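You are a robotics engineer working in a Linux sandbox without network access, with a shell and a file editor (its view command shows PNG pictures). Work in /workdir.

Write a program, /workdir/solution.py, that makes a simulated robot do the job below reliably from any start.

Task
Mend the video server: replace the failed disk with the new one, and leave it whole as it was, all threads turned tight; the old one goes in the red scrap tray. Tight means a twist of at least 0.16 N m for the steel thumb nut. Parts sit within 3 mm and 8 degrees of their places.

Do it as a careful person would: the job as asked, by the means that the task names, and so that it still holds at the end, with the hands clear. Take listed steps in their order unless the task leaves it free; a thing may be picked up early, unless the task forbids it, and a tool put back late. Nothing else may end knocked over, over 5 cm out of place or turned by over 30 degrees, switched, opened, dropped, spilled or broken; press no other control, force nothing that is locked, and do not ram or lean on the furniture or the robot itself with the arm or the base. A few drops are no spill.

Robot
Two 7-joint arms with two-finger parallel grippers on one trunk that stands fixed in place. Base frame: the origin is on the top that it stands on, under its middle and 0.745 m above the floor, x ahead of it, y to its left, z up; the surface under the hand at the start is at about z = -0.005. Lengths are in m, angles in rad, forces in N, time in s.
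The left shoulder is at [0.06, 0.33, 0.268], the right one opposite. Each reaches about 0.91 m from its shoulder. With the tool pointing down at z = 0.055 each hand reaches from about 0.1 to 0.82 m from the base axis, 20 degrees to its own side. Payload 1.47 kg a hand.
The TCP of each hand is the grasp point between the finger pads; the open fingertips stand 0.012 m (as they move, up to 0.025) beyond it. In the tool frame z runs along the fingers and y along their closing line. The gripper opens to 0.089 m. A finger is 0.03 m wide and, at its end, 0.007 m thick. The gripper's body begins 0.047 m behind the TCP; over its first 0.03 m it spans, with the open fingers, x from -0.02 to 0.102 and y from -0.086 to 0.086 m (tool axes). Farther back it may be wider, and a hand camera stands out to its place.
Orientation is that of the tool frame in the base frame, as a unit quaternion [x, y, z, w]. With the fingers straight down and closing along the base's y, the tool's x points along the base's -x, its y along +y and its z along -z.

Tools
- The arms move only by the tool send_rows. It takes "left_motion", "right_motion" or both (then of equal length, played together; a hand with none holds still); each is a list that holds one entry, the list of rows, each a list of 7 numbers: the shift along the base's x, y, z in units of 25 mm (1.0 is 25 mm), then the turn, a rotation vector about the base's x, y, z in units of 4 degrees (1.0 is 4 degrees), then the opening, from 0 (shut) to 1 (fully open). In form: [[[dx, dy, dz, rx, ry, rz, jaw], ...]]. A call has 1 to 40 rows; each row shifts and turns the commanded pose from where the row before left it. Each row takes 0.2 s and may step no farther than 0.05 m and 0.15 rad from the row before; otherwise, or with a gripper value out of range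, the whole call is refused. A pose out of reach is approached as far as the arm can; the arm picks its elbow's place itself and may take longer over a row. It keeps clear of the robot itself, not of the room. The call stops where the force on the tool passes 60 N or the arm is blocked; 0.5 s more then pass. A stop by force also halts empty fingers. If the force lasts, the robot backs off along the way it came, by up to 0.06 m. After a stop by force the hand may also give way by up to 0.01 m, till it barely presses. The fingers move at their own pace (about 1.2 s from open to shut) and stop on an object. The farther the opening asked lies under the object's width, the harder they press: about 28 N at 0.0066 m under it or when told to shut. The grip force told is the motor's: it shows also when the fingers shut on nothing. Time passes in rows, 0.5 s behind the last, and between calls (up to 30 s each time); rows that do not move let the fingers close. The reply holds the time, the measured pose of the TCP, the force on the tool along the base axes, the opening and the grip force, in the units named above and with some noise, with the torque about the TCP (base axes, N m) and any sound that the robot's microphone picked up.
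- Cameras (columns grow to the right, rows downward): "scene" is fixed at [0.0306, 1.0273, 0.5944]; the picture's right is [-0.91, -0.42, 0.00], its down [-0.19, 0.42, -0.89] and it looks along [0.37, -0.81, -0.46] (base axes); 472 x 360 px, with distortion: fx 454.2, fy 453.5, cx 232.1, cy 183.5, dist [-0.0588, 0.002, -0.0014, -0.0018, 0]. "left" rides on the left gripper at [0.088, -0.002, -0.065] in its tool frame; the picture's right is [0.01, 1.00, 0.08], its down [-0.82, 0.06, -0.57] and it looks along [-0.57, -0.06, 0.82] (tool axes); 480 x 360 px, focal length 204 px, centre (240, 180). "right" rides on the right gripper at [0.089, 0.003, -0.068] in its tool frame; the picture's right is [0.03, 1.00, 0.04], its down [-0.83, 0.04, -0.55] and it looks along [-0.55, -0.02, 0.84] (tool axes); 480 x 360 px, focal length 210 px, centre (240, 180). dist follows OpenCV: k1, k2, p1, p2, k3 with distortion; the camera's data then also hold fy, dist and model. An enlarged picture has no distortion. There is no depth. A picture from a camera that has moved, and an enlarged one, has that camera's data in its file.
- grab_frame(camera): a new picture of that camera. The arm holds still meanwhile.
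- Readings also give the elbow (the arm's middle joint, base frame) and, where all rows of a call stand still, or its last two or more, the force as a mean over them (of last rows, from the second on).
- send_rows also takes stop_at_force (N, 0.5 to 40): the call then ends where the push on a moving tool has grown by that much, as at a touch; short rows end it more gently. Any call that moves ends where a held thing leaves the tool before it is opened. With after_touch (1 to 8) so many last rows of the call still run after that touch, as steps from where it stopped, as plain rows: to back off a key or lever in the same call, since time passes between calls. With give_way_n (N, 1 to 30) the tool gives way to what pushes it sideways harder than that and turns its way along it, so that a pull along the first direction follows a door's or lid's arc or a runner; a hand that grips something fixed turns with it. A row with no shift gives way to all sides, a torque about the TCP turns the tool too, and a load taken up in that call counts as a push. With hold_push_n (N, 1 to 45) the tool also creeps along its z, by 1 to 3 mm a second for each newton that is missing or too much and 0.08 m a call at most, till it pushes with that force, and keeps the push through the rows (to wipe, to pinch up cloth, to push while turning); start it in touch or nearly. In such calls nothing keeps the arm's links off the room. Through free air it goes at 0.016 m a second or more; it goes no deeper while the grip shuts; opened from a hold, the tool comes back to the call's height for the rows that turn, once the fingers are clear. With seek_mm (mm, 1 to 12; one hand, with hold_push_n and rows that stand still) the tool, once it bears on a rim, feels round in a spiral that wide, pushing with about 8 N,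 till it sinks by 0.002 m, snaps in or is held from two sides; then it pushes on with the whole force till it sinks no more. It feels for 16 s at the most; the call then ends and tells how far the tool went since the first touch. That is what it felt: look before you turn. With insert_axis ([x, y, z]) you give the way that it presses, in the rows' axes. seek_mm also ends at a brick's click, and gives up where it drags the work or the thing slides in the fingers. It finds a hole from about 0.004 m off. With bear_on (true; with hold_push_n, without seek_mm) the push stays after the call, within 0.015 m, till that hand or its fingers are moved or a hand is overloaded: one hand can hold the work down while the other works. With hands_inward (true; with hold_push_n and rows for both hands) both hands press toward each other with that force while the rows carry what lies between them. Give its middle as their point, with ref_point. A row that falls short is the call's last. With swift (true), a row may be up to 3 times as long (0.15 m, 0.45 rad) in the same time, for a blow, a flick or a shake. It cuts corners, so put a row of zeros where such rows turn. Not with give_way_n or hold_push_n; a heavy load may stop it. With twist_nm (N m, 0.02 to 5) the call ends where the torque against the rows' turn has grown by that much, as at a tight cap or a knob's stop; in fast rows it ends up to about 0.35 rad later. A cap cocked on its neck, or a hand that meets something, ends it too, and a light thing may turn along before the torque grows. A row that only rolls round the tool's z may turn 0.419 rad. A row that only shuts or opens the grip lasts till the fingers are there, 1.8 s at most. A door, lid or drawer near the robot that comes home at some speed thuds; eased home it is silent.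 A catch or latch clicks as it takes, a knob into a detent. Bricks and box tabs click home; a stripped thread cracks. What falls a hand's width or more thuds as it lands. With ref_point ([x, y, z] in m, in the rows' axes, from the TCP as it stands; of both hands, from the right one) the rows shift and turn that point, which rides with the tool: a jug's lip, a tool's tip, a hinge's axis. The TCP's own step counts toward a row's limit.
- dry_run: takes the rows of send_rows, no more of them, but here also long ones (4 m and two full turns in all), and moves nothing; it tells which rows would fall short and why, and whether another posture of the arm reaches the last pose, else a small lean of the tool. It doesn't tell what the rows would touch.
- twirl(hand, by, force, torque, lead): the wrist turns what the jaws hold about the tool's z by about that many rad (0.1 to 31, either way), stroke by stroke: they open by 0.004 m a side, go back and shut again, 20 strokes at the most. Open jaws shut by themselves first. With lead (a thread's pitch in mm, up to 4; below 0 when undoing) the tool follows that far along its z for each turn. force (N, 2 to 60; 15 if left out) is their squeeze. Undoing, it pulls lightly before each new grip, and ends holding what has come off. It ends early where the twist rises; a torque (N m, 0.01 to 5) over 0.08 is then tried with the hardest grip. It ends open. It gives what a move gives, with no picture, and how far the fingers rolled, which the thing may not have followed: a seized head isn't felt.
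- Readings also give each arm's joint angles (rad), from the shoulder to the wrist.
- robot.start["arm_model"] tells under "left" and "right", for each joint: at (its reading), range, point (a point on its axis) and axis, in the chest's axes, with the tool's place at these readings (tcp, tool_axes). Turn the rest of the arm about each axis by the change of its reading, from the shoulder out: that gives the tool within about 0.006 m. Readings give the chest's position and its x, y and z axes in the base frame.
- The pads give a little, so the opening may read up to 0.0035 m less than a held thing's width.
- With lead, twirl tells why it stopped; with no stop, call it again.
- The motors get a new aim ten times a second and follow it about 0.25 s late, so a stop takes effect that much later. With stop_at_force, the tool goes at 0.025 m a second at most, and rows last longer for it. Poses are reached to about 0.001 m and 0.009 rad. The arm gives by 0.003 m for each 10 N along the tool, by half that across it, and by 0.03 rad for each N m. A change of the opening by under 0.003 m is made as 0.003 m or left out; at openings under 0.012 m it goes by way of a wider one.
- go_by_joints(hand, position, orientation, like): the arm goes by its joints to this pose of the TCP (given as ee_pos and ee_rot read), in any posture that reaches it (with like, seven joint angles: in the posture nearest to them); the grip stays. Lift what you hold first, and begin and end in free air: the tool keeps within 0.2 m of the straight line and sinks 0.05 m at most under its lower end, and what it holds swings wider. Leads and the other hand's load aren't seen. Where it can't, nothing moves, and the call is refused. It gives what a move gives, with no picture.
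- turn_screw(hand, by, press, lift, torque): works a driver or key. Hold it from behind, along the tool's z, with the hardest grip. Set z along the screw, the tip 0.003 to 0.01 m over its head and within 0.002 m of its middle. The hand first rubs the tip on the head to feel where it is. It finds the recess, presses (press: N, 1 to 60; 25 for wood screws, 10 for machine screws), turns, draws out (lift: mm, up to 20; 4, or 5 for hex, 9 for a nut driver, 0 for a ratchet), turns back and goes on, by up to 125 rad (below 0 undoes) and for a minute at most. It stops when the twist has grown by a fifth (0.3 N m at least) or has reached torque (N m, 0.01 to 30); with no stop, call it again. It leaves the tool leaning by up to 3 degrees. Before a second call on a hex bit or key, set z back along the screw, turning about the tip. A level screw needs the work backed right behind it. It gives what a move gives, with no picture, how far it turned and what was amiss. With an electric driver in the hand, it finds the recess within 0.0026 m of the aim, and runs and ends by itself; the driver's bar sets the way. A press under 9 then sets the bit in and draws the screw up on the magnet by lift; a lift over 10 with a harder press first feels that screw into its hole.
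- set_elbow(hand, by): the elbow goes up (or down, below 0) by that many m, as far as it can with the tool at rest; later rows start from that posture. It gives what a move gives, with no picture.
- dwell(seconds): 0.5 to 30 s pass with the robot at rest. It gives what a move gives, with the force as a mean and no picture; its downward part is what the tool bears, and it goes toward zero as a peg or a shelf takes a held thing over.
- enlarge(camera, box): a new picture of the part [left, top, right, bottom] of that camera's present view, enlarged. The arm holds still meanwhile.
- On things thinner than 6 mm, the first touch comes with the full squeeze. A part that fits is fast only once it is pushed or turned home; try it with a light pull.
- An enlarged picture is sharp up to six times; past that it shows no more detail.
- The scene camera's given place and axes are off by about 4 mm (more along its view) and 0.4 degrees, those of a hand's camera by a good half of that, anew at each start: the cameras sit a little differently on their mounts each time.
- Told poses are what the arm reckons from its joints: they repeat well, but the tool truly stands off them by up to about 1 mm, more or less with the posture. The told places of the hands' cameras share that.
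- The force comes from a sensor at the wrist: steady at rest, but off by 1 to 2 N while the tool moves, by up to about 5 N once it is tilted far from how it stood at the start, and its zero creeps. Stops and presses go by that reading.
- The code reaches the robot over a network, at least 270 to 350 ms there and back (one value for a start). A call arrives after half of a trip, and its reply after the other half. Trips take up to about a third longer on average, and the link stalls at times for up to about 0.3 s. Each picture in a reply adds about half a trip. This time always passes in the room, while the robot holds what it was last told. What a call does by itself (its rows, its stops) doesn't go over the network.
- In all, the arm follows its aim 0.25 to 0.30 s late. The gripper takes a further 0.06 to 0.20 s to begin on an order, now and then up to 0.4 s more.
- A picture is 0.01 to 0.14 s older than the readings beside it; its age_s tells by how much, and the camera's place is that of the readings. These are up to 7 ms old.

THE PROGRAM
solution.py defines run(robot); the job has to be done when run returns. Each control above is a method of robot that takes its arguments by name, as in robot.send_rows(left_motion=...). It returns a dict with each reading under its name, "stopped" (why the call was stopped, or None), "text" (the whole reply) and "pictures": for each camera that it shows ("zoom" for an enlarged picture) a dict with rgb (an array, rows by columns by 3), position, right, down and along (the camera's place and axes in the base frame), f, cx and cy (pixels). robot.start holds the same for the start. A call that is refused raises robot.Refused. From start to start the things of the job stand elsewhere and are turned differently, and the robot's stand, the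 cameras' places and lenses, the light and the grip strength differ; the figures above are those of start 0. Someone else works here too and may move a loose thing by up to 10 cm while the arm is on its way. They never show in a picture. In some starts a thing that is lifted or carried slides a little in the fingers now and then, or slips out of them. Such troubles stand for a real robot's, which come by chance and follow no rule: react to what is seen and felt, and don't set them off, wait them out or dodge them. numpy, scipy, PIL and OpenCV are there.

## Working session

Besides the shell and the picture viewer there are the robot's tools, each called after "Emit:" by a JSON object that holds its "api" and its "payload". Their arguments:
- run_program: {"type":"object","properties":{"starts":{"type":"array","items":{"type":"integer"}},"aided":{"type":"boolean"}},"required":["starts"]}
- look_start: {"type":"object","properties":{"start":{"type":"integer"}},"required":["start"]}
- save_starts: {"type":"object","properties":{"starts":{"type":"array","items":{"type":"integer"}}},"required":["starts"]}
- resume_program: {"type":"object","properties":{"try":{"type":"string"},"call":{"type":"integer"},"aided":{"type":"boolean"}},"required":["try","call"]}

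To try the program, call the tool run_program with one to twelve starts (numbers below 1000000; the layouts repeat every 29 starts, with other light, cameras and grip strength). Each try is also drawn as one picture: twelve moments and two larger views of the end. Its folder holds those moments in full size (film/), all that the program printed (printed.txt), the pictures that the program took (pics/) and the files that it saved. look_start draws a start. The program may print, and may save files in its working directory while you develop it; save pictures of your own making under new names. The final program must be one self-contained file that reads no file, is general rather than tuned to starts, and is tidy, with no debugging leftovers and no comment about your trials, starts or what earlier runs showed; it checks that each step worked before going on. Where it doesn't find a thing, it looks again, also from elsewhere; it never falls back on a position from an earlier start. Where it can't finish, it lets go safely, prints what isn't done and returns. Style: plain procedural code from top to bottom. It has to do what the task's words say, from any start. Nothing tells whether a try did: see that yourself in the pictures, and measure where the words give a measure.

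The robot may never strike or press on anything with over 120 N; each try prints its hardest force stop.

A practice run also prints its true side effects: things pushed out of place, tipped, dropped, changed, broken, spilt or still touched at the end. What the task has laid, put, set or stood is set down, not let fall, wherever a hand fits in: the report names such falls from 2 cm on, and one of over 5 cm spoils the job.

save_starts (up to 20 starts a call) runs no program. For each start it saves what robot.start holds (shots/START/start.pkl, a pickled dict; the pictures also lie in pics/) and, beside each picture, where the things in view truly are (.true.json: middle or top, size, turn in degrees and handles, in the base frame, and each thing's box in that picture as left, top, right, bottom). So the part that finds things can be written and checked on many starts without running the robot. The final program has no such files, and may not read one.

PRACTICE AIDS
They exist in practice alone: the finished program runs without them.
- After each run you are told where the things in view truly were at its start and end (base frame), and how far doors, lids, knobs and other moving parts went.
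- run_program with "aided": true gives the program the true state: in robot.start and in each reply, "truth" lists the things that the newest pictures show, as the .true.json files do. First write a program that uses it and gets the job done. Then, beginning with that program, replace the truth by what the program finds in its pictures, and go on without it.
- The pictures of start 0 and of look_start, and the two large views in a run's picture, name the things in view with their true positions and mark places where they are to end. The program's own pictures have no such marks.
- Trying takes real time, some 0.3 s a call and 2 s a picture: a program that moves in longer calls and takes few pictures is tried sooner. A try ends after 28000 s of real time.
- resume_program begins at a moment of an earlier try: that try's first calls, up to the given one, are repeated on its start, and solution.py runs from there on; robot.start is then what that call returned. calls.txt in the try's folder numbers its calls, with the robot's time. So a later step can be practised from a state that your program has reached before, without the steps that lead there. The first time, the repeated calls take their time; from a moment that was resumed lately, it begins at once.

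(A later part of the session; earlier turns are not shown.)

```bash
cd /workdir; cat src/a_head.py src/d_arm.py
```

```text
"""Replace the failed disk of the video server.

The left hand works the two thumb nuts and the lid, the right hand swaps the disks.
Parts are found by fitting their edges to the hand cameras' pictures, levels by touch.
Every step begins by looking at how things are, so one that went wrong can be done again.
Lengths are in m, angles in degrees, forces in N. A pose is (position, rotation matrix).
"""
from functools import partial
from types import SimpleNamespace

import cv2
import numpy as np
from scipy.spatial.transform import Rotation

LEFT, RIGHT = "left", "right"
UP, UPRIGHT = np.array([0.0, 0.0, 1.0]), np.eye(3)
TRIES = 8

# Robot
SHOULDER = {LEFT: np.array([0.06, 0.33, 0.268]), RIGHT: np.array([0.06, -0.33, 0.268])}
TOOL_DOWN = np.diag([-1.0, 1.0, -1.0])
JAW_OPEN = 0.089
TIP = 0.0245            # fingertips beyond the TCP, jaws less than half open
SWING = 125.0           # of the wrist, either way from the middle of its range
SWING_LIMIT = 155.0
MOST_BACK, MOST_AHEAD = -25.0, 70.0     # pitch of a hand near the bench: toward its camera, and away from it
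TABLE = -0.005          # in the base frame, until the true level is felt
NEAREST = 0.335         # x from which a hand works freely in front of its shoulder
HAND_OUTLINE = [(x, y, 0.095) for x in (-0.11, -0.03, 0.05) for y in (-0.07, 0.0, 0.07)]
FINGER_OUTLINE = [(x, y, -0.005) for x in np.linspace(-0.015, 0.015, 5) for y in (-0.028, -0.018, 0.018, 0.028)]

# Server: x runs from its front to its back, y along its studs
LID_SIZE = (0.135, 0.212, 0.003)
HANDLE_SIZE = (0.014, 0.069, 0.021)
LID_LEVEL = 0.188       # top of the closed lid over the board
BOARD_THICK = 0.010
FREE_BEHIND = 0.21      # the bench is free this far behind the server's middle
STUD_Y = 0.094
STUD_HIGH = 0.011       # over the closed lid
BAY_Y = (0.054, 0.018, -0.018, -0.054)
DISK_SUNK = 0.0285      # top face of a seated disk under the top of the closed lid
TRAY_FLOOR, TRAY_RIM = 0.004, 0.034

# Disk: its arrow points along -x
DISK_SIZE = (0.104, 0.026, 0.147)
TAB_SIZE = (0.039, 0.012, 0.022)
ARROW = [(-0.0458, 0.0, 0.0), (-0.0312, -0.0073, 0.0), (-0.0312, 0.0073, 0.0)]
RED, BLUE = 1, -1       # the tabs of a failed and of a sound disk

# Thumb nut: a knurled wheel on a narrower collar
NUT_RADIUS, NUT_HIGH, WHEEL_HIGH = 0.0118, 0.016, 0.011
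BORE_RADIUS, COLLAR_RADIUS = 0.00335, 0.007
PITCH = 0.001
THREAD = 0.006          # travel from the start of the thread to the seat
NUT_SEATED = LID_LEVEL + NUT_HIGH
TIGHT = 0.16            # N m
NUT_TILTS = (0, 45, 90, 180)    # at which it can come to rest

# Heights of the TCP; levels count from the top of the board under the server
NUT_GRIP = 0.0095       # over a nut's top, to carry it
NUT_TWIST = 0.014       # and to turn it
LID_GRIP = 0.027        # over the lid's top
DISK_GRIP = 0.027       # over a disk's top face
CLEAR = 0.255           # passes over the closed server
OVERLOOK = 0.365        # gives the hand's camera a wide view
HIGH = 0.39             # passes over the open server with a disk

# Freedoms of a fit, as rows of (shift, spin)
SLIDE, SHIFT, FREE = np.eye(6)[:2], np.eye(6)[:3], np.eye(6)
SLIDE_SPIN, SHIFT_SPIN = np.eye(6)[[0, 1, 5]], np.eye(6)[[0, 1, 2, 5]]


# ---------------------------------------------------------------- arms
# An arm's turn is that of its hand: x away from the camera, y the closing line, z toward the wrist.
# Its aim (commanded) and its place (measured) are (x, y, z, yaw, pitch, roll).
# A thing that it holds keeps, as its spot, where the TCP had it last.

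class Trouble(Exception):
    """A step did not work."""


def make_arm(robot, name):
    arm = SimpleNamespace(robot=robot, name=name, side=1 if name == LEFT else -1, jaw=JAW_OPEN, holds=None,
                          board=TABLE + BOARD_THICK, camera_fix=np.zeros(3))
    read(arm, robot.start)
    arm.aim = arm.place.copy()
    cam = robot.start["pictures"][name]
    arm.mount = dict(cam, position=(cam["position"] - arm.board * UP - arm.position) @ arm.turn,
                     **{axis: cam[axis] @ arm.turn for axis in ("right", "down", "along")})
    return arm


def read(arm, reply):
    arm.position = reply[arm.name + "_ee_pos"] - arm.board * UP
    arm.turn = Rotation.from_quat(reply[arm.name + "_ee_rot"]).as_matrix() @ TOOL_DOWN
    arm.place = np.r_[arm.position, angles_of(arm.turn)]
    yaw = yaw_for(arm, arm.position, arm.side * np.degrees(reply[arm.name + "_joint angles"][6]))
    arm.place[3] = yaw + wrap(arm.place[3] - yaw)
    arm.force = np.array(reply[arm.name + "_wrist_force"])
    arm.width = reply[arm.name + "_grip_width"]
    arm.stopped, arm.text = reply["stopped"], reply["text"]


def yaw_for(arm, spot, wrist):
    """The hand's yaw at a spot with the wrist so far from the middle of its range."""
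    return heading(spot - SHOULDER[arm.name]) + 180 + wrist


def wrist_angle(arm, spot, yaw):
    return wrap(yaw - yaw_for(arm, spot, 0))


def easy_yaw(arm, spot, yaw):
    return yaw_for(arm, spot, np.clip(wrist_angle(arm, spot, yaw), -SWING, SWING))


def step(jaw, shift=(0, 0, 0), yaw=0):
    return [*shift, yaw, 0, 0, jaw]


def rows_through(aims, jaws):
    turns = Rotation.from_euler("ZYX", aims[:, 3:], degrees=True)
    spins = (turns[1:] * turns[:-1].inv()).as_rotvec(degrees=True)
    return np.c_[np.diff(aims[:, :3].round(4), axis=0) / 0.025, spins / 4, jaws / JAW_OPEN]


def aim_at(arm, position, angles):
    """The aim for a pose, with the yaw counted the way round that the wrist's range allows."""
    return np.r_[position, yaw_for(arm, position, wrist_angle(arm, position, angles[0])), angles[1:]]


def in_reach(arm, position, angles):
    """Tells, without moving, whether the hand can go over a spot and down to it."""
    over, goal = aim_at(arm, at_level(position, CLEAR), angles), aim_at(arm, position, angles)
    aims = np.vstack([np.linspace(arm.aim, over, 10, endpoint=False), np.linspace(over, goal, 6)])
    rows = rows_through(aims, np.full(len(aims) - 1, arm.jaw))
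    return "every row is in reach" in arm.robot.dry_run(**{arm.name + "_motion": [rows.tolist()]})["text"]


def play(arm, steps, **options):
    """Run steps of 0.2 s, each a change of the aim and an opening of the jaws."""
    steps = np.array(steps, float)
    aims = np.cumsum(np.vstack([arm.aim, steps[:, :6]]), axis=0)
    rows = rows_through(aims, steps[:, 6])
    for part in np.array_split(rows, np.ceil(len(rows) / 40)):
        read(arm, arm.robot.send_rows(**{arm.name + "_motion": [part.tolist()]}, **options))
        if arm.stopped:
            break
    cut_short = steps[:, :6].any(axis=0) & bool(arm.stopped)
    arm.aim, arm.jaw = np.where(cut_short, arm.place, aims[-1]), steps[-1, 6]
    if arm.holds:
        arm.holds.spot = arm.position
        if arm.width < 0.005 or "left the tool" in arm.text:
            lost, arm.holds = arm.holds, None
            raise Trouble(f"the {lost.name} slipped out of the fingers")


def move(arm, position, angles=None, jaw=None, speed=0.2):
    """Go straight to a pose through free air."""
    goal = np.r_[position, arm.aim[3:]] if angles is None else aim_at(arm, position, angles)
    stride, before = 0.2 * (min(speed, 0.12) if arm.holds else speed), arm.force
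    for _ in range(3):
        change = goal - arm.aim
        count = int(max(np.linalg.norm(change[:3]) / stride, np.abs(change[3:]).sum() / 8)) + 1
        play(arm, [[*change / count, arm.jaw if jaw is None else jaw]] * count)
        error = arm.place - arm.aim
        astray = np.abs(error) > (0.0015, 0.0015, 0.0015, 1.5, 1.5, 1.5)
        arm.aim += np.where(astray, error, 0.2 * error * (1, 1, 1, 1, 0, 0))
        if not (astray.any() or arm.stopped):
            return
        if arm.stopped or np.linalg.norm(arm.force - before) > 10:
            break
    raise Trouble(f"the {arm.name} hand did not get where it was sent")


def set_jaw(arm, jaw):
    play(arm, [step(jaw)])


def rise(arm, level):
    if level > arm.aim[2] + 0.002:
        move(arm, at_level(arm.aim, level), speed=0.15)


def lower(arm, level, beyond=0.0, force=5.0):
    """Go down to a level, and slowly at most so far beyond it. Tells whether the hand met something."""
    way = max(arm.aim[2] - level + beyond, 0.001)
    slow = min(way, beyond + 0.004)
    steps = []
    for length, most in ((way - slow, 0.02), (slow, 0.0015)):
        count = int(np.ceil(length / most))
        steps += [step(arm.jaw, -length / count * UP) for _ in range(count)]
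    play(arm, steps, stop_at_force=force)
    return bool(arm.stopped)


def travel(arm, position, yaw, jaw=None, lean=(0, 0)):
    """Go to a spot, over the top of the server if it is not close by, and feel the way down to it."""
    if apart(position, arm.position) > 0.03 or abs(wrap(yaw - arm.aim[3])) > 20:
        rise(arm, CLEAR)
    level = min(arm.aim[2], CLEAR)
    sinks = position[2] < level - 0.003
    move(arm, at_level(position, level) if sinks else position, (yaw, *lean), jaw)
    if jaw is not None and abs(arm.width - jaw) > 0.002:
        set_jaw(arm, jaw)
    if sinks and lower(arm, position[2]) and arm.position[2] > position[2] + 0.003:
        raise Trouble(f"the {arm.name} hand met something on its way down")


def land(arm, level, doubt, force=4.0):
    """Go down until the hand or its load bears lightly. Tells whether the TCP is then within doubt of the level."""
    if not lower(arm, level + doubt, 2 * doubt + 0.0005 * force + 0.003, force):
        return False
    play(arm, [step(arm.jaw, -0.0015 * UP)])
    return abs(arm.position[2] - level) < doubt


def feel_level(arm, spot, yaw, doubt):
    """Touch a surface with the shut fingers. Gives its true level."""
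    above = spot + (TIP + doubt + 0.008) * UP
    travel(arm, above, yaw, 0)
    if not land(arm, spot[2] + TIP, doubt, force=3.0):
        raise Trouble("the fingers did not feel a surface where it should be")
    felt = arm.position[2] - TIP
    rise(arm, felt + 0.045)
    return felt


def grasp(arm, thing, spot, yaw, lean=(0, 0), slack=0.002):
    travel(arm, spot, yaw, thing.opening, lean)
    arm.tare, arm.taken_at = arm.force, arm.aim.copy()
    set_jaw(arm, 0)
    if abs(arm.width - thing.width) > slack:
        set_jaw(arm, thing.opening)
        raise Trouble(f"the fingers did not close on the {thing.name}")
    arm.holds = thing


def let_go(arm):
    thing, arm.holds = arm.holds, None
    set_jaw(arm, thing.opening)


def set_down(arm, spot, yaw, lean=(0, 0)):
    travel(arm, at_level(spot, max(arm.aim[2], CLEAR)), yaw, lean=lean)
    if not land(arm, spot[2], 0.02):
        raise Trouble(f"the {arm.holds.name} did not come to stand where it should")
    let_go(arm)


def lifts_free(arm, height, force):
    count = round(height / 0.0015)
    play(arm, [step(0, height / count * turned(*arm.aim[3:])[:, 2])] * count, stop_at_force=force)
    return not arm.stopped


def sideways_ease(arm):
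    """The shift that takes most of the sideways push off the hand."""
    return 0.0002 * at_level(arm.force - arm.tare, 0)


def load_on(arm):
    return abs(arm.force[2] - arm.tare[2])


def strain(arm, way, limit, sound):
    """Pull (way 1) or push (way -1) straight, harder and harder. Tells whether the thing gave before the limit."""
    start = arm.position[2]
    for _ in range(16):
        play(arm, [step(0, sideways_ease(arm) + way * 0.003 * UP)])
        moved = abs(arm.position[2] - start) > 0.008
        gave = sound in arm.text or (moved and load_on(arm) < 17)
        if gave or moved or load_on(arm) > limit:
            break
    if way < 0 or not gave:
        play(arm, [step(0, (arm.position - arm.aim[:3]) / 3)] * 3)
    return gave


def as_gripped(arm, seen, way):
    """The pads centre and square a flat handle, so a look is trusted only for its slide and tilt between them."""
    x, _, z = (seen[0] - arm.position) @ arm.turn
    pitch = angles_of(arm.turn.T @ seen[1] @ turned(way))[1]
    return arm.position + arm.turn @ (x, 0, z), arm.turn @ turned(0, pitch) @ turned(-way)


def bring(arm, held, goal):
    """Move the hand so that the thing now at the pose held comes to the pose goal."""
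    swing = goal[1] @ held[1].T
    move(arm, goal[0] + swing @ (arm.position - held[0]), angles_of(swing @ arm.turn), speed=0.05)


def back_off(arm):
    """Put what the hand holds back where it was taken, and lift the hand clear."""
    if arm.holds and apart(arm.position, arm.taken_at) > 0.01:
        rise(arm, arm.holds.carried_at)
        move(arm, at_level(arm.taken_at, arm.aim[2]), arm.taken_at[3:])
    if arm.holds:
        lower(arm, arm.taken_at[2], force=8.0)
        let_go(arm)
    rise(arm, CLEAR)


def picture(arm, centre=None, radius=np.inf):
    """A picture from the hand's camera, enlarged to the ball about centre if that is given."""
    size = np.array(arm.mount["rgb"].shape[1::-1])
    local = np.zeros(3) if centre is None else (centre - arm.position) @ arm.turn - arm.camera_fix
    depth = max((local - arm.mount["position"]) @ arm.mount["along"], 1e-3)
    share = max(2 * arm.mount["f"] * radius / depth / size[1], 1 / 6)
    if share < 0.9:
        half = share * size / 2
        middle = np.clip(project(arm.mount, local), half, size - half)
        box = [int(round(value)) for value in (*(middle - half), *(middle + half))]
        cam = arm.robot.enlarge(camera=arm.name, box=box)["pictures"]["zoom"]
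    else:
        cam = arm.robot.grab_frame(camera=arm.name)["pictures"][arm.name]
    # The hand settles a little after a move; the camera's place tells where it is now.
    arm.turn = camera_axes(cam).T @ camera_axes(arm.mount)
    arm.position = cam["position"] - arm.board * UP - arm.turn @ arm.mount["position"]
    return dict(cam, position=cam["position"] + arm.turn @ arm.camera_fix - arm.board * UP)
```

```bash
cd /workdir; cat src/f_task.py | head -520
```

```text
# ---------------------------------------------------------------- nuts

def beside_server(scene, x, y, z):
    """A spot on the free part of the board, to the left of the server."""
    return np.array([max(scene.server[0][0], NEAREST) + x, scene.server[0][1] + y, z])


def over_stud(scene, nut, height):
    return point_of(scene.server, 0, nut.side * STUD_Y, height)


def nut_on_stud(arm, scene, nut, wrist):
    """The top of the nut if it is on its stud, else None."""
    guess = over_stud(scene, nut, NUT_HIGH + THREAD / 2)
    lines = []
    for ahead in (0.06, 0):
        hover(arm, guess, wrist, ahead)
        seen = sight(arm, NUT, (guess, UPRIGHT))
        if seen is None:
            return None
        lines.append(line_of_sight(arm, seen))
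    top = solve(lines, 0.001)
    return top if apart(top, guess) < 0.007 else None


def stroke(arm, way, **options):
    """Take a new grip on the nut and turn it through the wrist's range: way 1 undoes it, -1 does it up."""
    back = yaw_for(arm, arm.position, -way * SWING) - arm.aim[3]
    steps = []
    if abs(back) > 10:
        count = int(abs(back) / 23) + 1
        shift = sideways_ease(arm) - max(arm.aim[2] - arm.taken_at[2], 0) * UP
        steps = [step(0.034), step(0.034, shift)] + [step(0.034, yaw=back / count)] * count + [step(0)]
    part = way * 2 * SWING / 11
    play(arm, steps + [step(0, part * PITCH / 360 * UP, part)] * 11, **options)


def strokes_for(travel_along_stud):
    return travel_along_stud / PITCH * 360 / (2 * SWING)


def unscrew_nut(arm, nut, top):
    grasp(arm, nut, top + NUT_TWIST * UP, arm.aim[3])
    needed = int(strokes_for(NUT_SEATED + THREAD - top[2]))
    for count in range(1, needed + 6):
        stroke(arm, 1)
        level = arm.aim[2]
        if count >= needed:
            if lifts_free(arm, 0.012, 4.0):
                return
            play(arm, [step(0, (level - arm.aim[2]) * UP)])
    raise Trouble(f"the {nut.name} does not come off")


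def stances_at_nut(arm, scene, nut, pose):
    """The (yaw, pitch, shift along its x) at which the hand has room at a loose nut, best first.

    By choice the hand is upright and centred, with the nut's top toward the camera.
    """
    blocks = [(scene.server[0] - 0.01 * UP, LID_SIZE), (scene.server[0] + HANDLE_SIZE[2] * UP, HANDLE_SIZE),
              (scene.failed.spot, np.add(DISK_SIZE, 0.03))]
    blocks += [(over_stud(scene, other, STUD_HIGH), [2 * BORE_RADIUS] * 3) for other in scene.nuts]
    blocks += [(other.spot, [2 * NUT_RADIUS] * 3) for other in scene.nuts if other is not nut]

    def room(yaw, pitch, shift):
        points = pose[0] + np.add(HAND_OUTLINE + FINGER_OUTLINE, (shift, 0, 0)) @ turned(yaw, pitch).T
        behind = scene.server[0][0] + FREE_BEHIND - points[:, 0].max()
        return min(behind, *(clearance((points - top) @ scene.server[1], size) for top, size in blocks))

    def merit(stance):
        yaw, pitch, shift = stance
        misses = sum(abs(wrap(yaw - tried)) < 40 for tried in yaws_tried(nut, pose[0]))
        return min(room(*stance), 0.008) - 0.0002 * abs(pitch) - 0.3 * abs(shift) - 0.01 * misses

    yaws = list(angles_of(scene.server[1])[0] + 270 - np.arange(0, 360, 15))
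    if 20 < tilt_of(pose[1]) < 160:
        yaws = [heading(-pose[1][:, 2]), heading(pose[1][:, 2])] + yaws
    stances = [max(((yaw, pitch, shift) for shift in (0, -0.006, -0.012)), key=merit)
               for yaw in yaws for pitch in (0, MOST_BACK) if abs(wrist_angle(arm, pose[0], yaw)) < SWING_LIMIT]
    return sorted((stance for stance in stances if room(*stance) > -0.008), key=merit, reverse=True)


def reach_loose_nut(arm, scene, nut):
    """Find the nut and bring the open fingers close over it. Gives its pose and the shift to grip it with."""
    for cam, _ in views(arm, nut.spot):
        pose = spot_loose_nut(arm, scene, nut, cam)
        for yaw, pitch, shift in stances_at_nut(arm, scene, nut, pose) if pose else ():
            spot = point_of((pose[0], turned(yaw, pitch)), shift, 0, TIP)
            if in_reach(arm, spot - 0.02 * UP, (yaw, pitch, 0)):
                break
        else:
            continue
        nut.tried.append((pose[0], yaw))
        travel(arm, at_level(spot, CLEAR), yaw, 0.05, (pitch, 0))
        pose = sight_nut_again(arm, pose, SLIDE_SPIN)
        if pose and not lower(arm, spot[2] + 0.03, force=3.0):
            pose = sight_nut_again(arm, pose, SHIFT_SPIN)
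            if pose:
                return pose, shift
    raise Trouble(f"the {nut.name} was not found within reach")


def pick_up_nut(arm, scene, nut):
    """Grip a loose nut upright. One that lies badly is first taken to the free board and tipped up in stages."""
    for _ in range(6):
        (wheel, turn), shift = reach_loose_nut(arm, scene, nut)
        yaw, lean = arm.aim[3], (arm.aim[4], 0)
        if tilt_of(turn) > 20:
            shift = min(shift, -0.005)
        spot = point_of((wheel, arm.turn), shift, 0, TIP - WHEEL_HIGH)
        travel(arm, at_level(spot, arm.aim[2]), yaw, nut.opening, lean)
        ready = land(arm, spot[2], 0.004, force=3.0) and shift == 0 and tilt_of(arm.turn) < 10
        level = arm.position[2] - TIP + NUT_HIGH + NUT_GRIP
        grasp(arm, nut, at_level(spot, level), yaw, lean, 0.002 if ready else 0.009)
        if not lifts_free(arm, 0.009, 4.0):
            raise Trouble(f"the {nut.name} is not loose")
        nut.tried.clear()
        if ready:
            return
        ahead, _, up = turn[:, 2] @ arm.turn
        pitch = np.clip(20 + wrap(heading((up, -ahead)) - 20), MOST_BACK, MOST_AHEAD)
        travel(arm, beside_server(scene, 0, 0.3, CLEAR), 90)
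        set_down(arm, at_level(arm.aim, TIP), 90, (pitch, 0))
        rise(arm, CLEAR)
        move(arm, arm.aim[:3], (arm.aim[3], 0, 0))
    raise Trouble(f"the {nut.name} could not be stood upright")


def look_at_lid(arm, scene, view):
    """Measure the closed server by its lid. Gives the top of the lid's handle."""
    lid = find(arm, SEATED_LID, scene.server, view)
    scene.server = at_level(lid[0], LID_LEVEL), turned(angles_of(lid[1])[0])
    return point_of(lid, z=HANDLE_SIZE[2])


def take_nut_off(arm, scene, nut):
    look_at_lid(arm, scene, 90)
    top = nut_on_stud(arm, scene, nut, -SWING)
    if top is None:
        pick_up_nut(arm, scene, nut)
    else:
        unscrew_nut(arm, nut, top)
    rest = beside_server(scene, 0.03 * nut.side, 0.195, NUT_HIGH + NUT_GRIP)
    while any(other is not nut and apart(other.spot, rest) < 0.05 for other in scene.nuts):
        rest[1] += 0.01
    set_down(arm, rest, angles_of(scene.server[1])[0] + 270)


def held_nut(arm):
    """The top of the held nut in the hand's frame, or None if it is not at the height at which it was gripped."""
    level = arm.position[2] - NUT_GRIP
    seen = sight(arm, HELD_NUT, (at_level(arm.position, level), UPRIGHT), reach=0.005)
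    if seen is None or abs(seen[0][2] - level) > 0.002:
        return None
    ray = ray_to(arm, seen)
    return (seen[0] + (level - seen[0][2]) / ray[2] * ray - arm.position) @ arm.turn


def set_nut_on_stud(arm, scene, nut):
    pick_up_nut(arm, scene, nut)
    first = held_nut(arm)
    stud = over_stud(scene, nut, STUD_HIGH)
    travel(arm, at_level(stud, CLEAR), yaw_for(arm, stud, SWING))
    stud = must_sight(arm, STUD, (stud, UPRIGHT), reach=0.006)[0]
    held = held_nut(arm)
    if first is None or held is None or apart(first, held) > 0.001:
        set_down(arm, point_of(scene.server, 0.035, 0.06 * nut.side, NUT_HIGH + NUT_GRIP), arm.aim[3])
        raise Trouble(f"the {nut.name} slid in the fingers")
    bring(arm, (arm.position + arm.turn @ held, UPRIGHT), (stud + (NUT_HIGH + 0.004) * UP, UPRIGHT))
    for force in (3.0, 4.0, 5.0, 5.0):
        if land(arm, NUT_SEATED + THREAD + NUT_GRIP, 0.002, force):
            let_go(arm)
            return
        play(arm, [step(0, sideways_ease(arm))])
    raise Trouble(f"the {nut.name} did not go onto its stud")


def screw_nut_tight(arm, nut, top):
    """Tells whether the nut took well over the twist asked for, with the fingertips clear of the lid."""
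    grasp(arm, nut, top + NUT_TWIST * UP, arm.aim[3])
    for _ in range(int(strokes_for(min(top[2] - NUT_SEATED, THREAD)) - 0.5)):
        stroke(arm, -1, twist_nm=1.5 * TIGHT)
        if arm.stopped:
            break
    arm.holds = None
    for margin in (1.9, 1.6, 1.4, 1.2):
        read(arm, arm.robot.twirl(hand=arm.name, by=15.0, force=25.0, torque=margin * TIGHT, lead=1000 * PITCH))
        arm.aim[:4] = arm.place[:4]
        tight = "rose to the torque" in arm.text and arm.position[2] - TIP > LID_LEVEL + 0.002
        move(arm, at_level(top, NUT_SEATED + NUT_TWIST), jaw=nut.opening)
        if tight:
            break
    rise(arm, CLEAR)
    return tight


def nut_on_flat_lid(arm, scene, nut):
    """The top of the nut if it is on its stud, else None. A lid that does not lie flat is put on anew."""
    handle, highest = look_at_lid(arm, scene, 270), LID_LEVEL + HANDLE_SIZE[2] + 0.003
    if handle[2] < highest or feel_level(arm, handle, arm.aim[3], 0.012) < highest:
        return nut_on_stud(arm, scene, nut, SWING)
    if nut.spot[2] > LID_LEVEL:
        take_nut_off(arm, scene, nut)
    put_lid_on(arm, scene)
    raise Trouble("the lid did not lie flat")


def put_nut_on(arm, scene, nut):
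    top = nut_on_flat_lid(arm, scene, nut)
    if top is None:
        set_nut_on_stud(arm, scene, nut)
        top = nut_on_flat_lid(arm, scene, nut)
    if top is None:
        raise Trouble(f"the {nut.name} did not stay on its stud")
    tight = screw_nut_tight(arm, nut, top)
    if feel_level(arm, at_level(top, NUT_SEATED), arm.aim[3], 0.012) > NUT_SEATED + 0.001:
        take_nut_off(arm, scene, nut)
        raise Trouble(f"the {nut.name} did not run down to the lid")
    if not tight:
        raise Trouble(f"the {nut.name} did not get tight")


# ---------------------------------------------------------------- lid

def pick_up_lid(arm, scene, guess):
    pose = find(arm, LOOSE_LID, guess, 90, scene.lid.spot, (LID_SIZE[2], LID_LEVEL + STUD_HIGH / 2))
    yaw, *lean = angles_of(pose[1] @ turned(90))
    grasp(arm, scene.lid, point_of(pose, 0, -0.01, LID_GRIP), yaw, lean if tilt_of(pose[1]) > 2.5 else (0, 0))
    if not lifts_free(arm, 0.015, 10.0):
        raise Trouble("the lid is stuck")


def take_lid_off(arm, scene):
    pick_up_lid(arm, scene, scene.server)
    leftmost = max(nut.spot[1] for nut in scene.nuts) - scene.server[0][1]
    set_down(arm, beside_server(scene, 0, max(leftmost + 0.13, 0.28), LID_SIZE[2] + LID_GRIP), 90)


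def put_lid_on(arm, scene):
    if apart(scene.lid.spot, scene.server[0]) < LID_SIZE[1]:
        take_lid_off(arm, scene)
    scene.server = find(arm, OPEN_SERVER, scene.server, 90)
    yaw = angles_of(scene.server[1])[0] + 90
    studs = []
    for nut in scene.nuts:
        stud = over_stud(scene, nut, STUD_HIGH)
        travel(arm, at_level(stud, CLEAR), yaw, 0.06)
        studs.append(must_sight(arm, STUD, (stud, UPRIGHT), reach=0.008)[0])
    scene.server = at_level(np.mean(studs, axis=0), LID_LEVEL), turned(heading(studs[0] - studs[1]) - 90)
    pick_up_lid(arm, scene, (at_level(scene.lid.spot + (0, 0.01, 0), LID_SIZE[2]), UPRIGHT))
    travel(arm, at_level(point_of(scene.server, 0, -0.01), CLEAR), yaw)
    seen = must_sight(arm, HELD_LID, (at_level(scene.server[0], CLEAR - LID_GRIP), scene.server[1]), reach=0.03)
    bring(arm, as_gripped(arm, seen, 90), (scene.server[0] + 0.02 * UP, scene.server[1]))
    level = arm.aim[2] - 0.02
    for _ in range(3):
        if land(arm, level, 0.004, force=7.0) or must_sight(arm, HELD_LID, scene.server)[0][2] < LID_LEVEL + 0.003:
            let_go(arm)
            return
        play(arm, [step(0, way * shift * arm.turn[:, 0], way * twist)
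                   for shift, twist in ((0, 1.0), (0.0015, 0)) for way in (1, -1, -1, 1)])
    raise Trouble("the lid did not go over the studs")


# ---------------------------------------------------------------- disks

def bay_pose(server, y, way=0):
    return point_of(server, 0, y, -DISK_SUNK), server[1] @ turned(way)


def feel_tab(arm, pose, yaw):
    """The level of a disk's top face."""
    return feel_level(arm, point_of(pose, z=TAB_SIZE[2]), yaw, 0.012) - TAB_SIZE[2]


def grip_way(arm, *poses):
    """Which of the two ways round, 0 or 180, leaves the wrist most room at all of these poses."""
    return min((0, 180), key=lambda way: max(abs(wrist_angle(arm, spot, angles_of(turn)[0] + way))
                                             for spot, turn in poses))


def grasp_standing_disk(arm, scene, disk, goal):
    """Gives the way round in which the hand holds it."""
    spot, turn = find_standing_disk(arm, scene, disk)
    yaw = easy_yaw(arm, spot, 270 + wrap(angles_of(turn)[0], 180))
    level = feel_tab(arm, (spot, turn), yaw)
    travel(arm, at_level(spot, CLEAR), yaw, JAW_OPEN)
    pose = must_sight(arm, DISK, (at_level(spot, level), turn), swing=180)
    way = grip_way(arm, pose, goal)
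    grasp(arm, disk, pose[0] + DISK_GRIP * UP, angles_of(pose[1])[0] + way)
    return way


def grasp_disk_in_bay(arm, scene, disk, way):
    pose = bay_pose(scene.server, *scene.bay)
    yaw = angles_of(pose[1])[0] + way
    level = feel_tab(arm, pose, yaw)
    scene.seat_level = min(scene.seat_level, level)
    grasp(arm, disk, at_level(pose[0], level + DISK_GRIP), yaw)


def look_into_server(arm, scene):
    """Measure the open server, leaving out the bay that is worked on. Gives a picture of the bays."""
    bays = [y for y in BAY_Y if scene.bay is None or y != scene.bay[0]]
    scene.server = find(arm, open_server_part(bays), scene.server, 270)
    return picture(arm, bay_pose(scene.server, 0)[0], 0.08)


def find_failed_disk(arm, scene):
    cam = look_into_server(arm, scene)
    colour, y = max((RED * tab_colour(cam, bay_pose(scene.server, y)), y) for y in BAY_Y)
    if colour < 0.15:
        raise Trouble("no disk is marked as failed")
    scene.bay = y, max((0, 180), key=lambda way: refine(cam, arrow_edges, bay_pose(scene.server, y, way), SLIDE, 4)[1])
    scene.new.spot = point_of(scene.server, y=-0.2)


def scrap_failed_disk(arm, scene):
    tray = find_tray(arm, point_of(scene.server, y=-0.32))
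    cam = look_into_server(arm, scene)
    bay = bay_pose(scene.server, *scene.bay)
    if RED * tab_colour(cam, bay) > 0.15:
        way = grip_way(arm, bay, tray)
        grasp_disk_in_bay(arm, scene, scene.failed, way)
        if not strain(arm, 1, 52.0, "pop"):
            raise Trouble("the failed disk is stuck")
    else:
        way = grasp_standing_disk(arm, scene, scene.failed, tray)
    rise(arm, HIGH)
    set_down(arm, point_of(tray, z=DISK_SIZE[2] + DISK_GRIP), angles_of(tray[1])[0] + way)
    rise(arm, CLEAR)
    if apart(find_tray(arm, tray[0])[0], scene.failed.spot) > 0.05:
        raise Trouble("the failed disk is not in the tray")


def insert_new_disk(arm, scene):
    bay = bay_pose(scene.server, *scene.bay)
    way = grasp_standing_disk(arm, scene, scene.new, bay)
    rise(arm, HIGH)
    travel(arm, at_level(bay[0], HIGH), angles_of(bay[1])[0] + way)
    in_view = open_server_part([y for y in BAY_Y if abs(y - scene.bay[0]) > 0.05])
    scene.server = unless_moved(scene.server, must_sight(arm, in_view, scene.server))
    bay = bay_pose(scene.server, *scene.bay)
    seen = must_sight(arm, HELD_DISK, (arm.position - DISK_GRIP * UP, bay[1]), reach=0.008, swing=0)
    held = unless_moved((arm.position - DISK_GRIP * UP, arm.turn @ turned(way)), as_gripped(arm, seen, way))
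    bring(arm, held, (bay[0] + (DISK_SIZE[2] + 0.03) * UP, bay[1]))
    level = arm.aim[2] - DISK_SIZE[2] - 0.03
    for _ in range(4):
        if land(arm, level, 0.009, force=12.0):
            return
        play(arm, [step(0, 2 * sideways_ease(arm) + 0.012 * UP)])
    raise Trouble("the new disk did not go into its bay")


def fit_new_disk(arm, scene):
    look_into_server(arm, scene)
    bay = bay_pose(scene.server, *scene.bay)
    if apart(scene.new.spot, bay[0]) > 0.02:
        insert_new_disk(arm, scene)
    else:
        grasp_disk_in_bay(arm, scene, scene.new, grip_way(arm, bay))
    snapped = strain(arm, -1, 48.0, "snap")
    let_go(arm)
    rise(arm, CLEAR - 0.025)
    proud = feel_tab(arm, bay_pose(scene.server, *scene.bay), arm.aim[3]) - scene.seat_level
    if proud > (0.001 if snapped else 0.0006):
        raise Trouble("the new disk is not home")


# ---------------------------------------------------------------- the job

def duck(arm):
    move(arm, at_level(arm.position, min(arm.position[2], OVERLOOK)))


def park(arm):
    spot = np.array([0.32, 0.07 + arm.side * 0.41, 0.33])
    travel(arm, spot, easy_yaw(arm, spot, -90 * arm.side))


def make_scene():
    """What is known of the things; until they are seen they are sought straight ahead."""
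    ahead = np.array([NEAREST, 0.05, LID_LEVEL])
    nut = partial(SimpleNamespace, spot=np.zeros(3), width=2 * NUT_RADIUS, opening=0.036, carried_at=CLEAR)
    disk = partial(SimpleNamespace, spot=np.zeros(3), width=TAB_SIZE[1], opening=0.022, carried_at=HIGH)
    return SimpleNamespace(
        server=(ahead, UPRIGHT), bay=None, seat_level=np.inf,
        nuts=(nut(name="left nut", side=1, tried=[]), nut(name="right nut", side=-1, tried=[])),
        lid=SimpleNamespace(name="lid", spot=ahead, width=HANDLE_SIZE[0], opening=0.036, carried_at=CLEAR),
        failed=disk(name="failed disk", colour=RED), new=disk(name="new disk", colour=BLUE))


def attempt(name, action, arm, *things):
    for _ in range(TRIES):
        try:
            back_off(arm)
            action(arm, *things)
            return True
        except (Trouble, arm.robot.Refused) as trouble:
            print(f"{name}: {trouble}")
    return False


def run(robot):
    left, right, scene = make_arm(robot, LEFT), make_arm(robot, RIGHT), make_scene()
    left_nut, right_nut = scene.nuts
    steps = [
        ("lowering the left hand", duck, left),
        ("parking the left hand", park, left),
        ("lowering the right hand", duck, right),
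        ("gauging the right hand", calibrate, right, scene),
        ("parking the right hand", park, right),
        ("gauging the left hand", calibrate, left, scene),
        ("taking off the left nut", take_nut_off, left, scene, left_nut),
        ("taking off the right nut", take_nut_off, left, scene, right_nut),
        ("taking off the lid", take_lid_off, left, scene),
        ("parking the left hand", park, left),
        ("finding the failed disk", find_failed_disk, right, scene),
        ("scrapping the failed disk", scrap_failed_disk, right, scene),
        ("fitting the new disk", fit_new_disk, right, scene),
        ("parking the right hand", park, right),
        ("putting on the lid", put_lid_on, left, scene),
        ("screwing on the right nut", put_nut_on, left, scene, right_nut),
        ("screwing on the left nut", put_nut_on, left, scene, left_nut),
    ]
    while steps and attempt(*steps[0]):
        steps.pop(0)
    for arm in (left, right):
        attempt(f"parking the {arm.name} hand", park, arm)
    print("Not done: " + ", ".join(name for name, *_ in steps) if steps else "The server is mended.")
```

```bash
cd /workdir; cat src/b_geom.py src/c_vision.py
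```

```text
# ---------------------------------------------------------------- geometry

def unit(vectors):
    return vectors / (np.linalg.norm(vectors, axis=-1, keepdims=True) + 1e-12)


def wrap(angle, period=360.0):
    return (angle + period / 2) % period - period / 2


def turned(yaw, pitch=0.0, roll=0.0):
    return Rotation.from_euler("ZYX", [yaw, pitch, roll], degrees=True).as_matrix()


def angles_of(turn):
    return Rotation.from_matrix(turn).as_euler("ZYX", degrees=True)


def tilt_of(turn):
    return np.degrees(np.arccos(np.clip(turn[2, 2], -1, 1)))


def heading(vector):
    return np.degrees(np.arctan2(vector[1], vector[0]))


def at_level(point, z):
    return np.array([point[0], point[1], z])


def apart(a, b):
    """Distance seen from above."""
    return np.hypot(a[0] - b[0], a[1] - b[1])


def point_of(pose, x=0.0, y=0.0, z=0.0):
    return pose[0] + pose[1] @ (x, y, z)


def clearance(points, size):
    """How far points keep from a block that reaches down from the origin; below 0 if they enter it."""
    return np.c_[np.abs(points[:, :2]) - np.array(size[:2]) / 2, points[:, 2]].max(axis=1).min()


def unless_moved(known, seen):
    """Keep a pose that was measured from close by, unless a rougher look clearly differs."""
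    angle = np.degrees(Rotation.from_matrix(seen[1] @ known[1].T).magnitude())
    return seen if np.linalg.norm(seen[0] - known[0]) > 0.003 or angle > 1.5 else known


# ---------------------------------------------------------------- edge models
# A model gives, for an eye in the part's own frame, rows of (point, direction) on its visible edges.

def line_edges(start, end, count):
    start, end = np.array(start, float), np.array(end, float)
    points = start + np.linspace(0.08, 0.92, count)[:, None] * (end - start)
    return np.hstack([points, np.tile(unit(end - start), (count, 1))])


def ring_edges(centre, radius, count, middle=0.0, span=2 * np.pi):
    angle = middle + ((np.arange(count) + 0.5) / count - 0.5) * span
    cos, sin, nil = np.cos(angle), np.sin(angle), np.zeros(count)
    return np.hstack([centre + radius * np.c_[cos, sin, nil], np.c_[-sin, cos, nil]])


def box_edges(size, top, eye, gap):
    half = np.array(size) / 2
    centre = np.array([0.0, 0.0, top - half[2]])
    parts = []
    for i, j, k in ((0, 1, 2), (1, 2, 0), (2, 0, 1)):
        for side_j in (-1, 1):
            for side_k in (-1, 1):
                seen = side_j * (eye - centre)[j] > half[j] or side_k * (eye - centre)[k] > half[k]
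                if seen and size[i] > gap:
                    middle, reach = centre.copy(), np.zeros(3)
                    middle[[j, k]] += side_j * half[j], side_k * half[k]
                    reach[i] = half[i]
                    parts.append(line_edges(middle - reach, middle + reach, int(size[i] / gap) + 1))
    return np.vstack(parts)


def flank_edges(radius, low, high, eye, count):
    side = radius * unit(np.cross(UP, eye))
    return np.vstack([line_edges(s + low * UP, s + high * UP, count) for s in (side, -side)])


def bore_edges(eye):
    return ring_edges(0.0, BORE_RADIUS, 20)


def nut_top_edges(eye):
    return np.vstack([ring_edges(0.0, NUT_RADIUS, 28), bore_edges(eye)])


def whole_nut_edges(eye):
    """About the middle of the wheel, without the edges that are seen end-on or that the nut itself hides."""
    top, foot, ray = WHEEL_HIGH / 2, WHEEL_HIGH / 2 - NUT_HIGH, unit(eye)
    parts = [ring_edges(top * UP, NUT_RADIUS, 24), ring_edges(-top * UP, NUT_RADIUS, 24),
             ring_edges(foot * UP, COLLAR_RADIUS, 16),
             flank_edges(NUT_RADIUS, 0.001 - top, top - 0.001, eye, 5),
             flank_edges(COLLAR_RADIUS, foot + 0.001, -top - 0.001, eye, 2)]
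    if abs(ray[2]) > 0.3:
        parts += [ring_edges(z * UP, BORE_RADIUS, 16) for z in (top, foot)]
    edges = np.vstack(parts)
    x, y, z = (edges[:, None, :3] + np.arange(0.001, 0.025, 0.001)[:, None] * ray).transpose(2, 0, 1)
    inside = (np.hypot(x, y) < 0.98 * np.where(z > -top, NUT_RADIUS, COLLAR_RADIUS)) & (foot < z) & (z < top)
    return edges[~inside.any(axis=1) & (np.abs(edges[:, 3:] @ ray) < 0.88)]


def far_nut_edges(eye):
    """From afar a nut is a round spot, however it lies."""
    facing = turned(heading(eye), np.degrees(np.arccos(unit(eye)[2])))
    return (ring_edges(0.0, NUT_RADIUS, 20).reshape(-1, 3) @ facing.T).reshape(-1, 6)


def stud_edges(eye):
    toward = np.arctan2(eye[1], eye[0])
    return np.vstack([ring_edges(0.0, 0.0019, 10),
                      flank_edges(0.003, -0.010, -0.002, eye, 8),
                      ring_edges(-0.0015 * UP, 0.003, 8, toward + np.pi, np.pi)])


def lid_edges(eye):
    parts = [box_edges(LID_SIZE[:2] + (0.0,), 0.0, eye, 0.012), box_edges(HANDLE_SIZE, HANDLE_SIZE[2], eye, 0.008)]
    return np.vstack(parts + [ring_edges(np.array([0.0, y, 0.0]), 0.0041, 12) for y in (STUD_Y, -STUD_Y)])


def closed_server_edges(eye):
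    parts = [box_edges(LID_SIZE[:2] + (0.0,), 0.0, eye, 0.012), box_edges(HANDLE_SIZE, HANDLE_SIZE[2], eye, 0.012)]
    return np.vstack(parts + [ring_edges(np.array([0.0, y, NUT_HIGH]), NUT_RADIUS, 10) for y in (STUD_Y, -STUD_Y)])


def arrow_edges(eye):
    return np.vstack([line_edges(ARROW[i - 1], ARROW[i], 8) for i in range(3)])


def disk_top_edges(eye):
    return np.vstack([box_edges(DISK_SIZE[:2] + (0.0,), 0.0, eye, 0.008),
                      box_edges(TAB_SIZE, TAB_SIZE[2], eye, 0.008), arrow_edges(eye)])


def held_disk_edges(eye):
    edges = np.vstack([box_edges(DISK_SIZE, 0.0, eye, 0.002), box_edges(TAB_SIZE, TAB_SIZE[2], eye, 0.004)])
    upright = np.abs(edges[:, 5]) > 0.5
    return edges[(np.sign(eye[0]) * edges[:, 0] > 0.019) & (~upright | (np.arange(len(edges)) % 4 == 0))]


def open_server_edges(eye, bays):
    disks = [disk_top_edges(eye - (0, y, -DISK_SUNK)) + (0, y, -DISK_SUNK, 0, 0, 0) for y in bays]
    return np.vstack([box_edges(LID_SIZE[:2] + (0.0,), -LID_SIZE[2], eye, 0.008)] + [disk[::2] for disk in disks])


def make_part(name, model, radius, period, least, freedoms):
    """A part is sought at all turns within its period, and counts as seen from the least support on."""
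    return SimpleNamespace(name=name, model=model, radius=radius, period=period, least=least, freedoms=freedoms)


def open_server_part(bays):
    return make_part("server", partial(open_server_edges, bays=bays), 0.125, 180, 0.53, SLIDE_SPIN)


CLOSED_SERVER = make_part("server", closed_server_edges, 0.125, 180, 0.48, SLIDE_SPIN)
OPEN_SERVER = open_server_part(BAY_Y)
SEATED_LID = make_part("server", lid_edges, 0.125, 180, 0.45, FREE)
LOOSE_LID = make_part("lid", lid_edges, 0.125, 180, 0.5, FREE)
HELD_LID = make_part("lid", lid_edges, 0.125, 180, 0.35, FREE)
DISK = make_part("disk", disk_top_edges, 0.055, 360, 0.42, SLIDE_SPIN)
HELD_DISK = make_part("disk", held_disk_edges, 0.09, 180, 0.55, FREE)
NUT = make_part("nut", nut_top_edges, NUT_RADIUS, 0, 0.5, SHIFT)
HELD_NUT = make_part("nut", bore_edges, 0.006, 0, 0.5, SHIFT)
STUD = make_part("stud", stud_edges, 0.008, 0, 0.45, SLIDE)


# ---------------------------------------------------------------- pictures

def camera_axes(cam):
    return np.array([cam["right"], cam["down"], cam["along"]])


def project(cam, points):
    local = (points - cam["position"]) @ camera_axes(cam).T
    return local[..., :2] / np.maximum(local[..., 2:], 1e-3) * cam["f"] + (cam["cx"], cam["cy"])


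def edge_field(cam, blur):
    """Per pixel: the doubled direction of the colour gradient as (cos, sin), and its strength."""
    fields = cam.setdefault("fields", {})
    if blur not in fields:
        smooth = cv2.GaussianBlur(16 * np.sqrt(cam["rgb"].astype(np.float32) + 8), (0, 0), blur)
        gx = cv2.Sobel(smooth, cv2.CV_32F, 1, 0, scale=blur / 8)
        gy = cv2.Sobel(smooth, cv2.CV_32F, 0, 1, scale=blur / 8)
        xx, yy, xy = (gx * gx).mean(2), (gy * gy).mean(2), (gx * gy).mean(2)
        power = xx + yy + 1e-6
        fields[blur] = np.dstack([(xx - yy) / power, 2 * xy / power, np.sqrt(power)])
    return fields[blur]


def edge_response(field, u, v, du, dv):
    """How well the picture's edges at (u, v) run along (du, dv), from -1 to 1, and how strong they are."""
    got = cv2.remap(field, (u - 0.5).astype(np.float32), (v - 0.5).astype(np.float32), cv2.INTER_LINEAR)
    agree = ((dv * dv - du * du) * got[..., 0] - 2 * du * dv * got[..., 1]) / (du * du + dv * dv + 1e-9)
    return agree, got[..., 2]


def edge_scores(cam, model, spots, turn, blur):
    """The support, from -1 to 1, for the model standing at each of the spots."""
    edges = model((cam["position"] - spots.mean(0)) @ turn)
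    axes = camera_axes(cam)
    points = (axes @ turn @ edges[:, :3].T).astype(np.float32)
    along = (axes @ turn @ edges[:, 3:].T).astype(np.float32)
    origins = ((spots - cam["position"]) @ axes.T).astype(np.float32)
    scores = []
    for part in np.array_split(origins, len(origins) // 1000 + 1):
        depth = np.maximum(part[:, 2:] + points[2], 1e-3)
        x, y = (part[:, :1] + points[0]) / depth, (part[:, 1:2] + points[1]) / depth
        agree, strength = edge_response(edge_field(cam, blur), x * cam["f"] + cam["cx"], y * cam["f"] + cam["cy"],
                                        along[0] - x * along[2], along[1] - y * along[2])
        scores.append((agree * strength / (strength + 2.0)).mean(1))
    return np.concatenate(scores)


def drawn(cam, model, pose):
    """A model's edge points as arms from its origin, with their places and directions in the picture."""
    position, turn = pose
    edges = model((cam["position"] - position) @ turn)
    arms = edges[:, :3] @ turn.T
    at = project(cam, position + arms)
    return arms, at, unit(project(cam, position + arms + 1e-4 * edges[:, 3:] @ turn.T) - at)


def weakest_support(cam, model, pose):
    """The support along the direction that has least of it; a straight edge alone gives none."""
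    _, at, along = drawn(cam, model, pose)
    agree, strength = edge_response(edge_field(cam, 1.0), at[:, :1], at[:, 1:], along[:, :1], along[:, 1:])
    angles = np.radians(np.arange(0, 180, 15))
    shares = (along @ [np.cos(angles), np.sin(angles)]) ** 2
    return ((shares * agree * strength / (strength + 1.0)).sum(0) / shares.sum(0)).min()


def refine(cam, model, pose, freedoms, span):
    """Pull the model onto the edges within about span pixels. Gives the pose and its support."""
    position, turn = pose
    taps = np.linspace(-2.5, 2.5, 31)
    window = np.exp(-taps ** 2 / 2)
    for width in np.geomspace(max(span, 1.2), 1.2, 10):
        arms, at, along = drawn(cam, model, (position, turn))
        normal = np.c_[-along[:, 1], along[:, 0]]
        agree, strength = edge_response(edge_field(cam, 1.0), at[:, :1] + normal[:, :1] * taps * width,
                                        at[:, 1:] + normal[:, 1:] * taps * width, along[:, :1], along[:, 1:])
        mass = window * (strength * np.clip(agree, 0, 1) ** 2) ** 2
        contrast = np.sqrt(mass.sum(1) / window.sum())
        weight = contrast / (contrast + 2.0)
        slopes = [((project(cam, position + arms + 1e-5 * (f[:3] + np.cross(f[3:], arms))) - at) * normal).sum(1)
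                  for f in freedoms]
        rows = 1e5 * np.array(slopes) * weight
        gaps = weight * width * (mass @ taps) / (mass.sum(1) + 1e-6)
        change = np.linalg.solve(rows @ rows.T + 0.25 * np.eye(len(freedoms)), rows @ gaps) @ freedoms
        position, turn = position + change[:3], Rotation.from_rotvec(change[3:]).as_matrix() @ turn
    return (position, turn), edge_scores(cam, model, position[None], turn, 1.0)[0]


def match(cam, model, centre, reach, spacing, turns, freedoms, keep=4):
    """Search a level square about centre. Gives the refined best places as (pose, support), best first."""
    grid = np.arange(-round(reach / spacing), round(reach / spacing) + 1) * spacing
    spots = centre + np.array([(x, y, 0.0) for x in grid for y in grid])
    pixels = cam["f"] * spacing / np.linalg.norm(centre - cam["position"])
    blur = float(np.clip(round(0.6 * pixels), 1, 5))
    scores = np.array([edge_scores(cam, model, spots, turn, blur) for turn in turns])
    found = []
    for _ in range(keep):
        which, where = np.unravel_index(np.argmax(scores), scores.shape)
        found.append(refine(cam, model, (spots[where], turns[which]), freedoms, 1.5 * blur))
        scores[max(which - 3, 0):which + 4, np.linalg.norm(spots - spots[where], axis=1) < 3.5 * spacing] = -1
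    return sorted(found, key=lambda item: -item[1])
```

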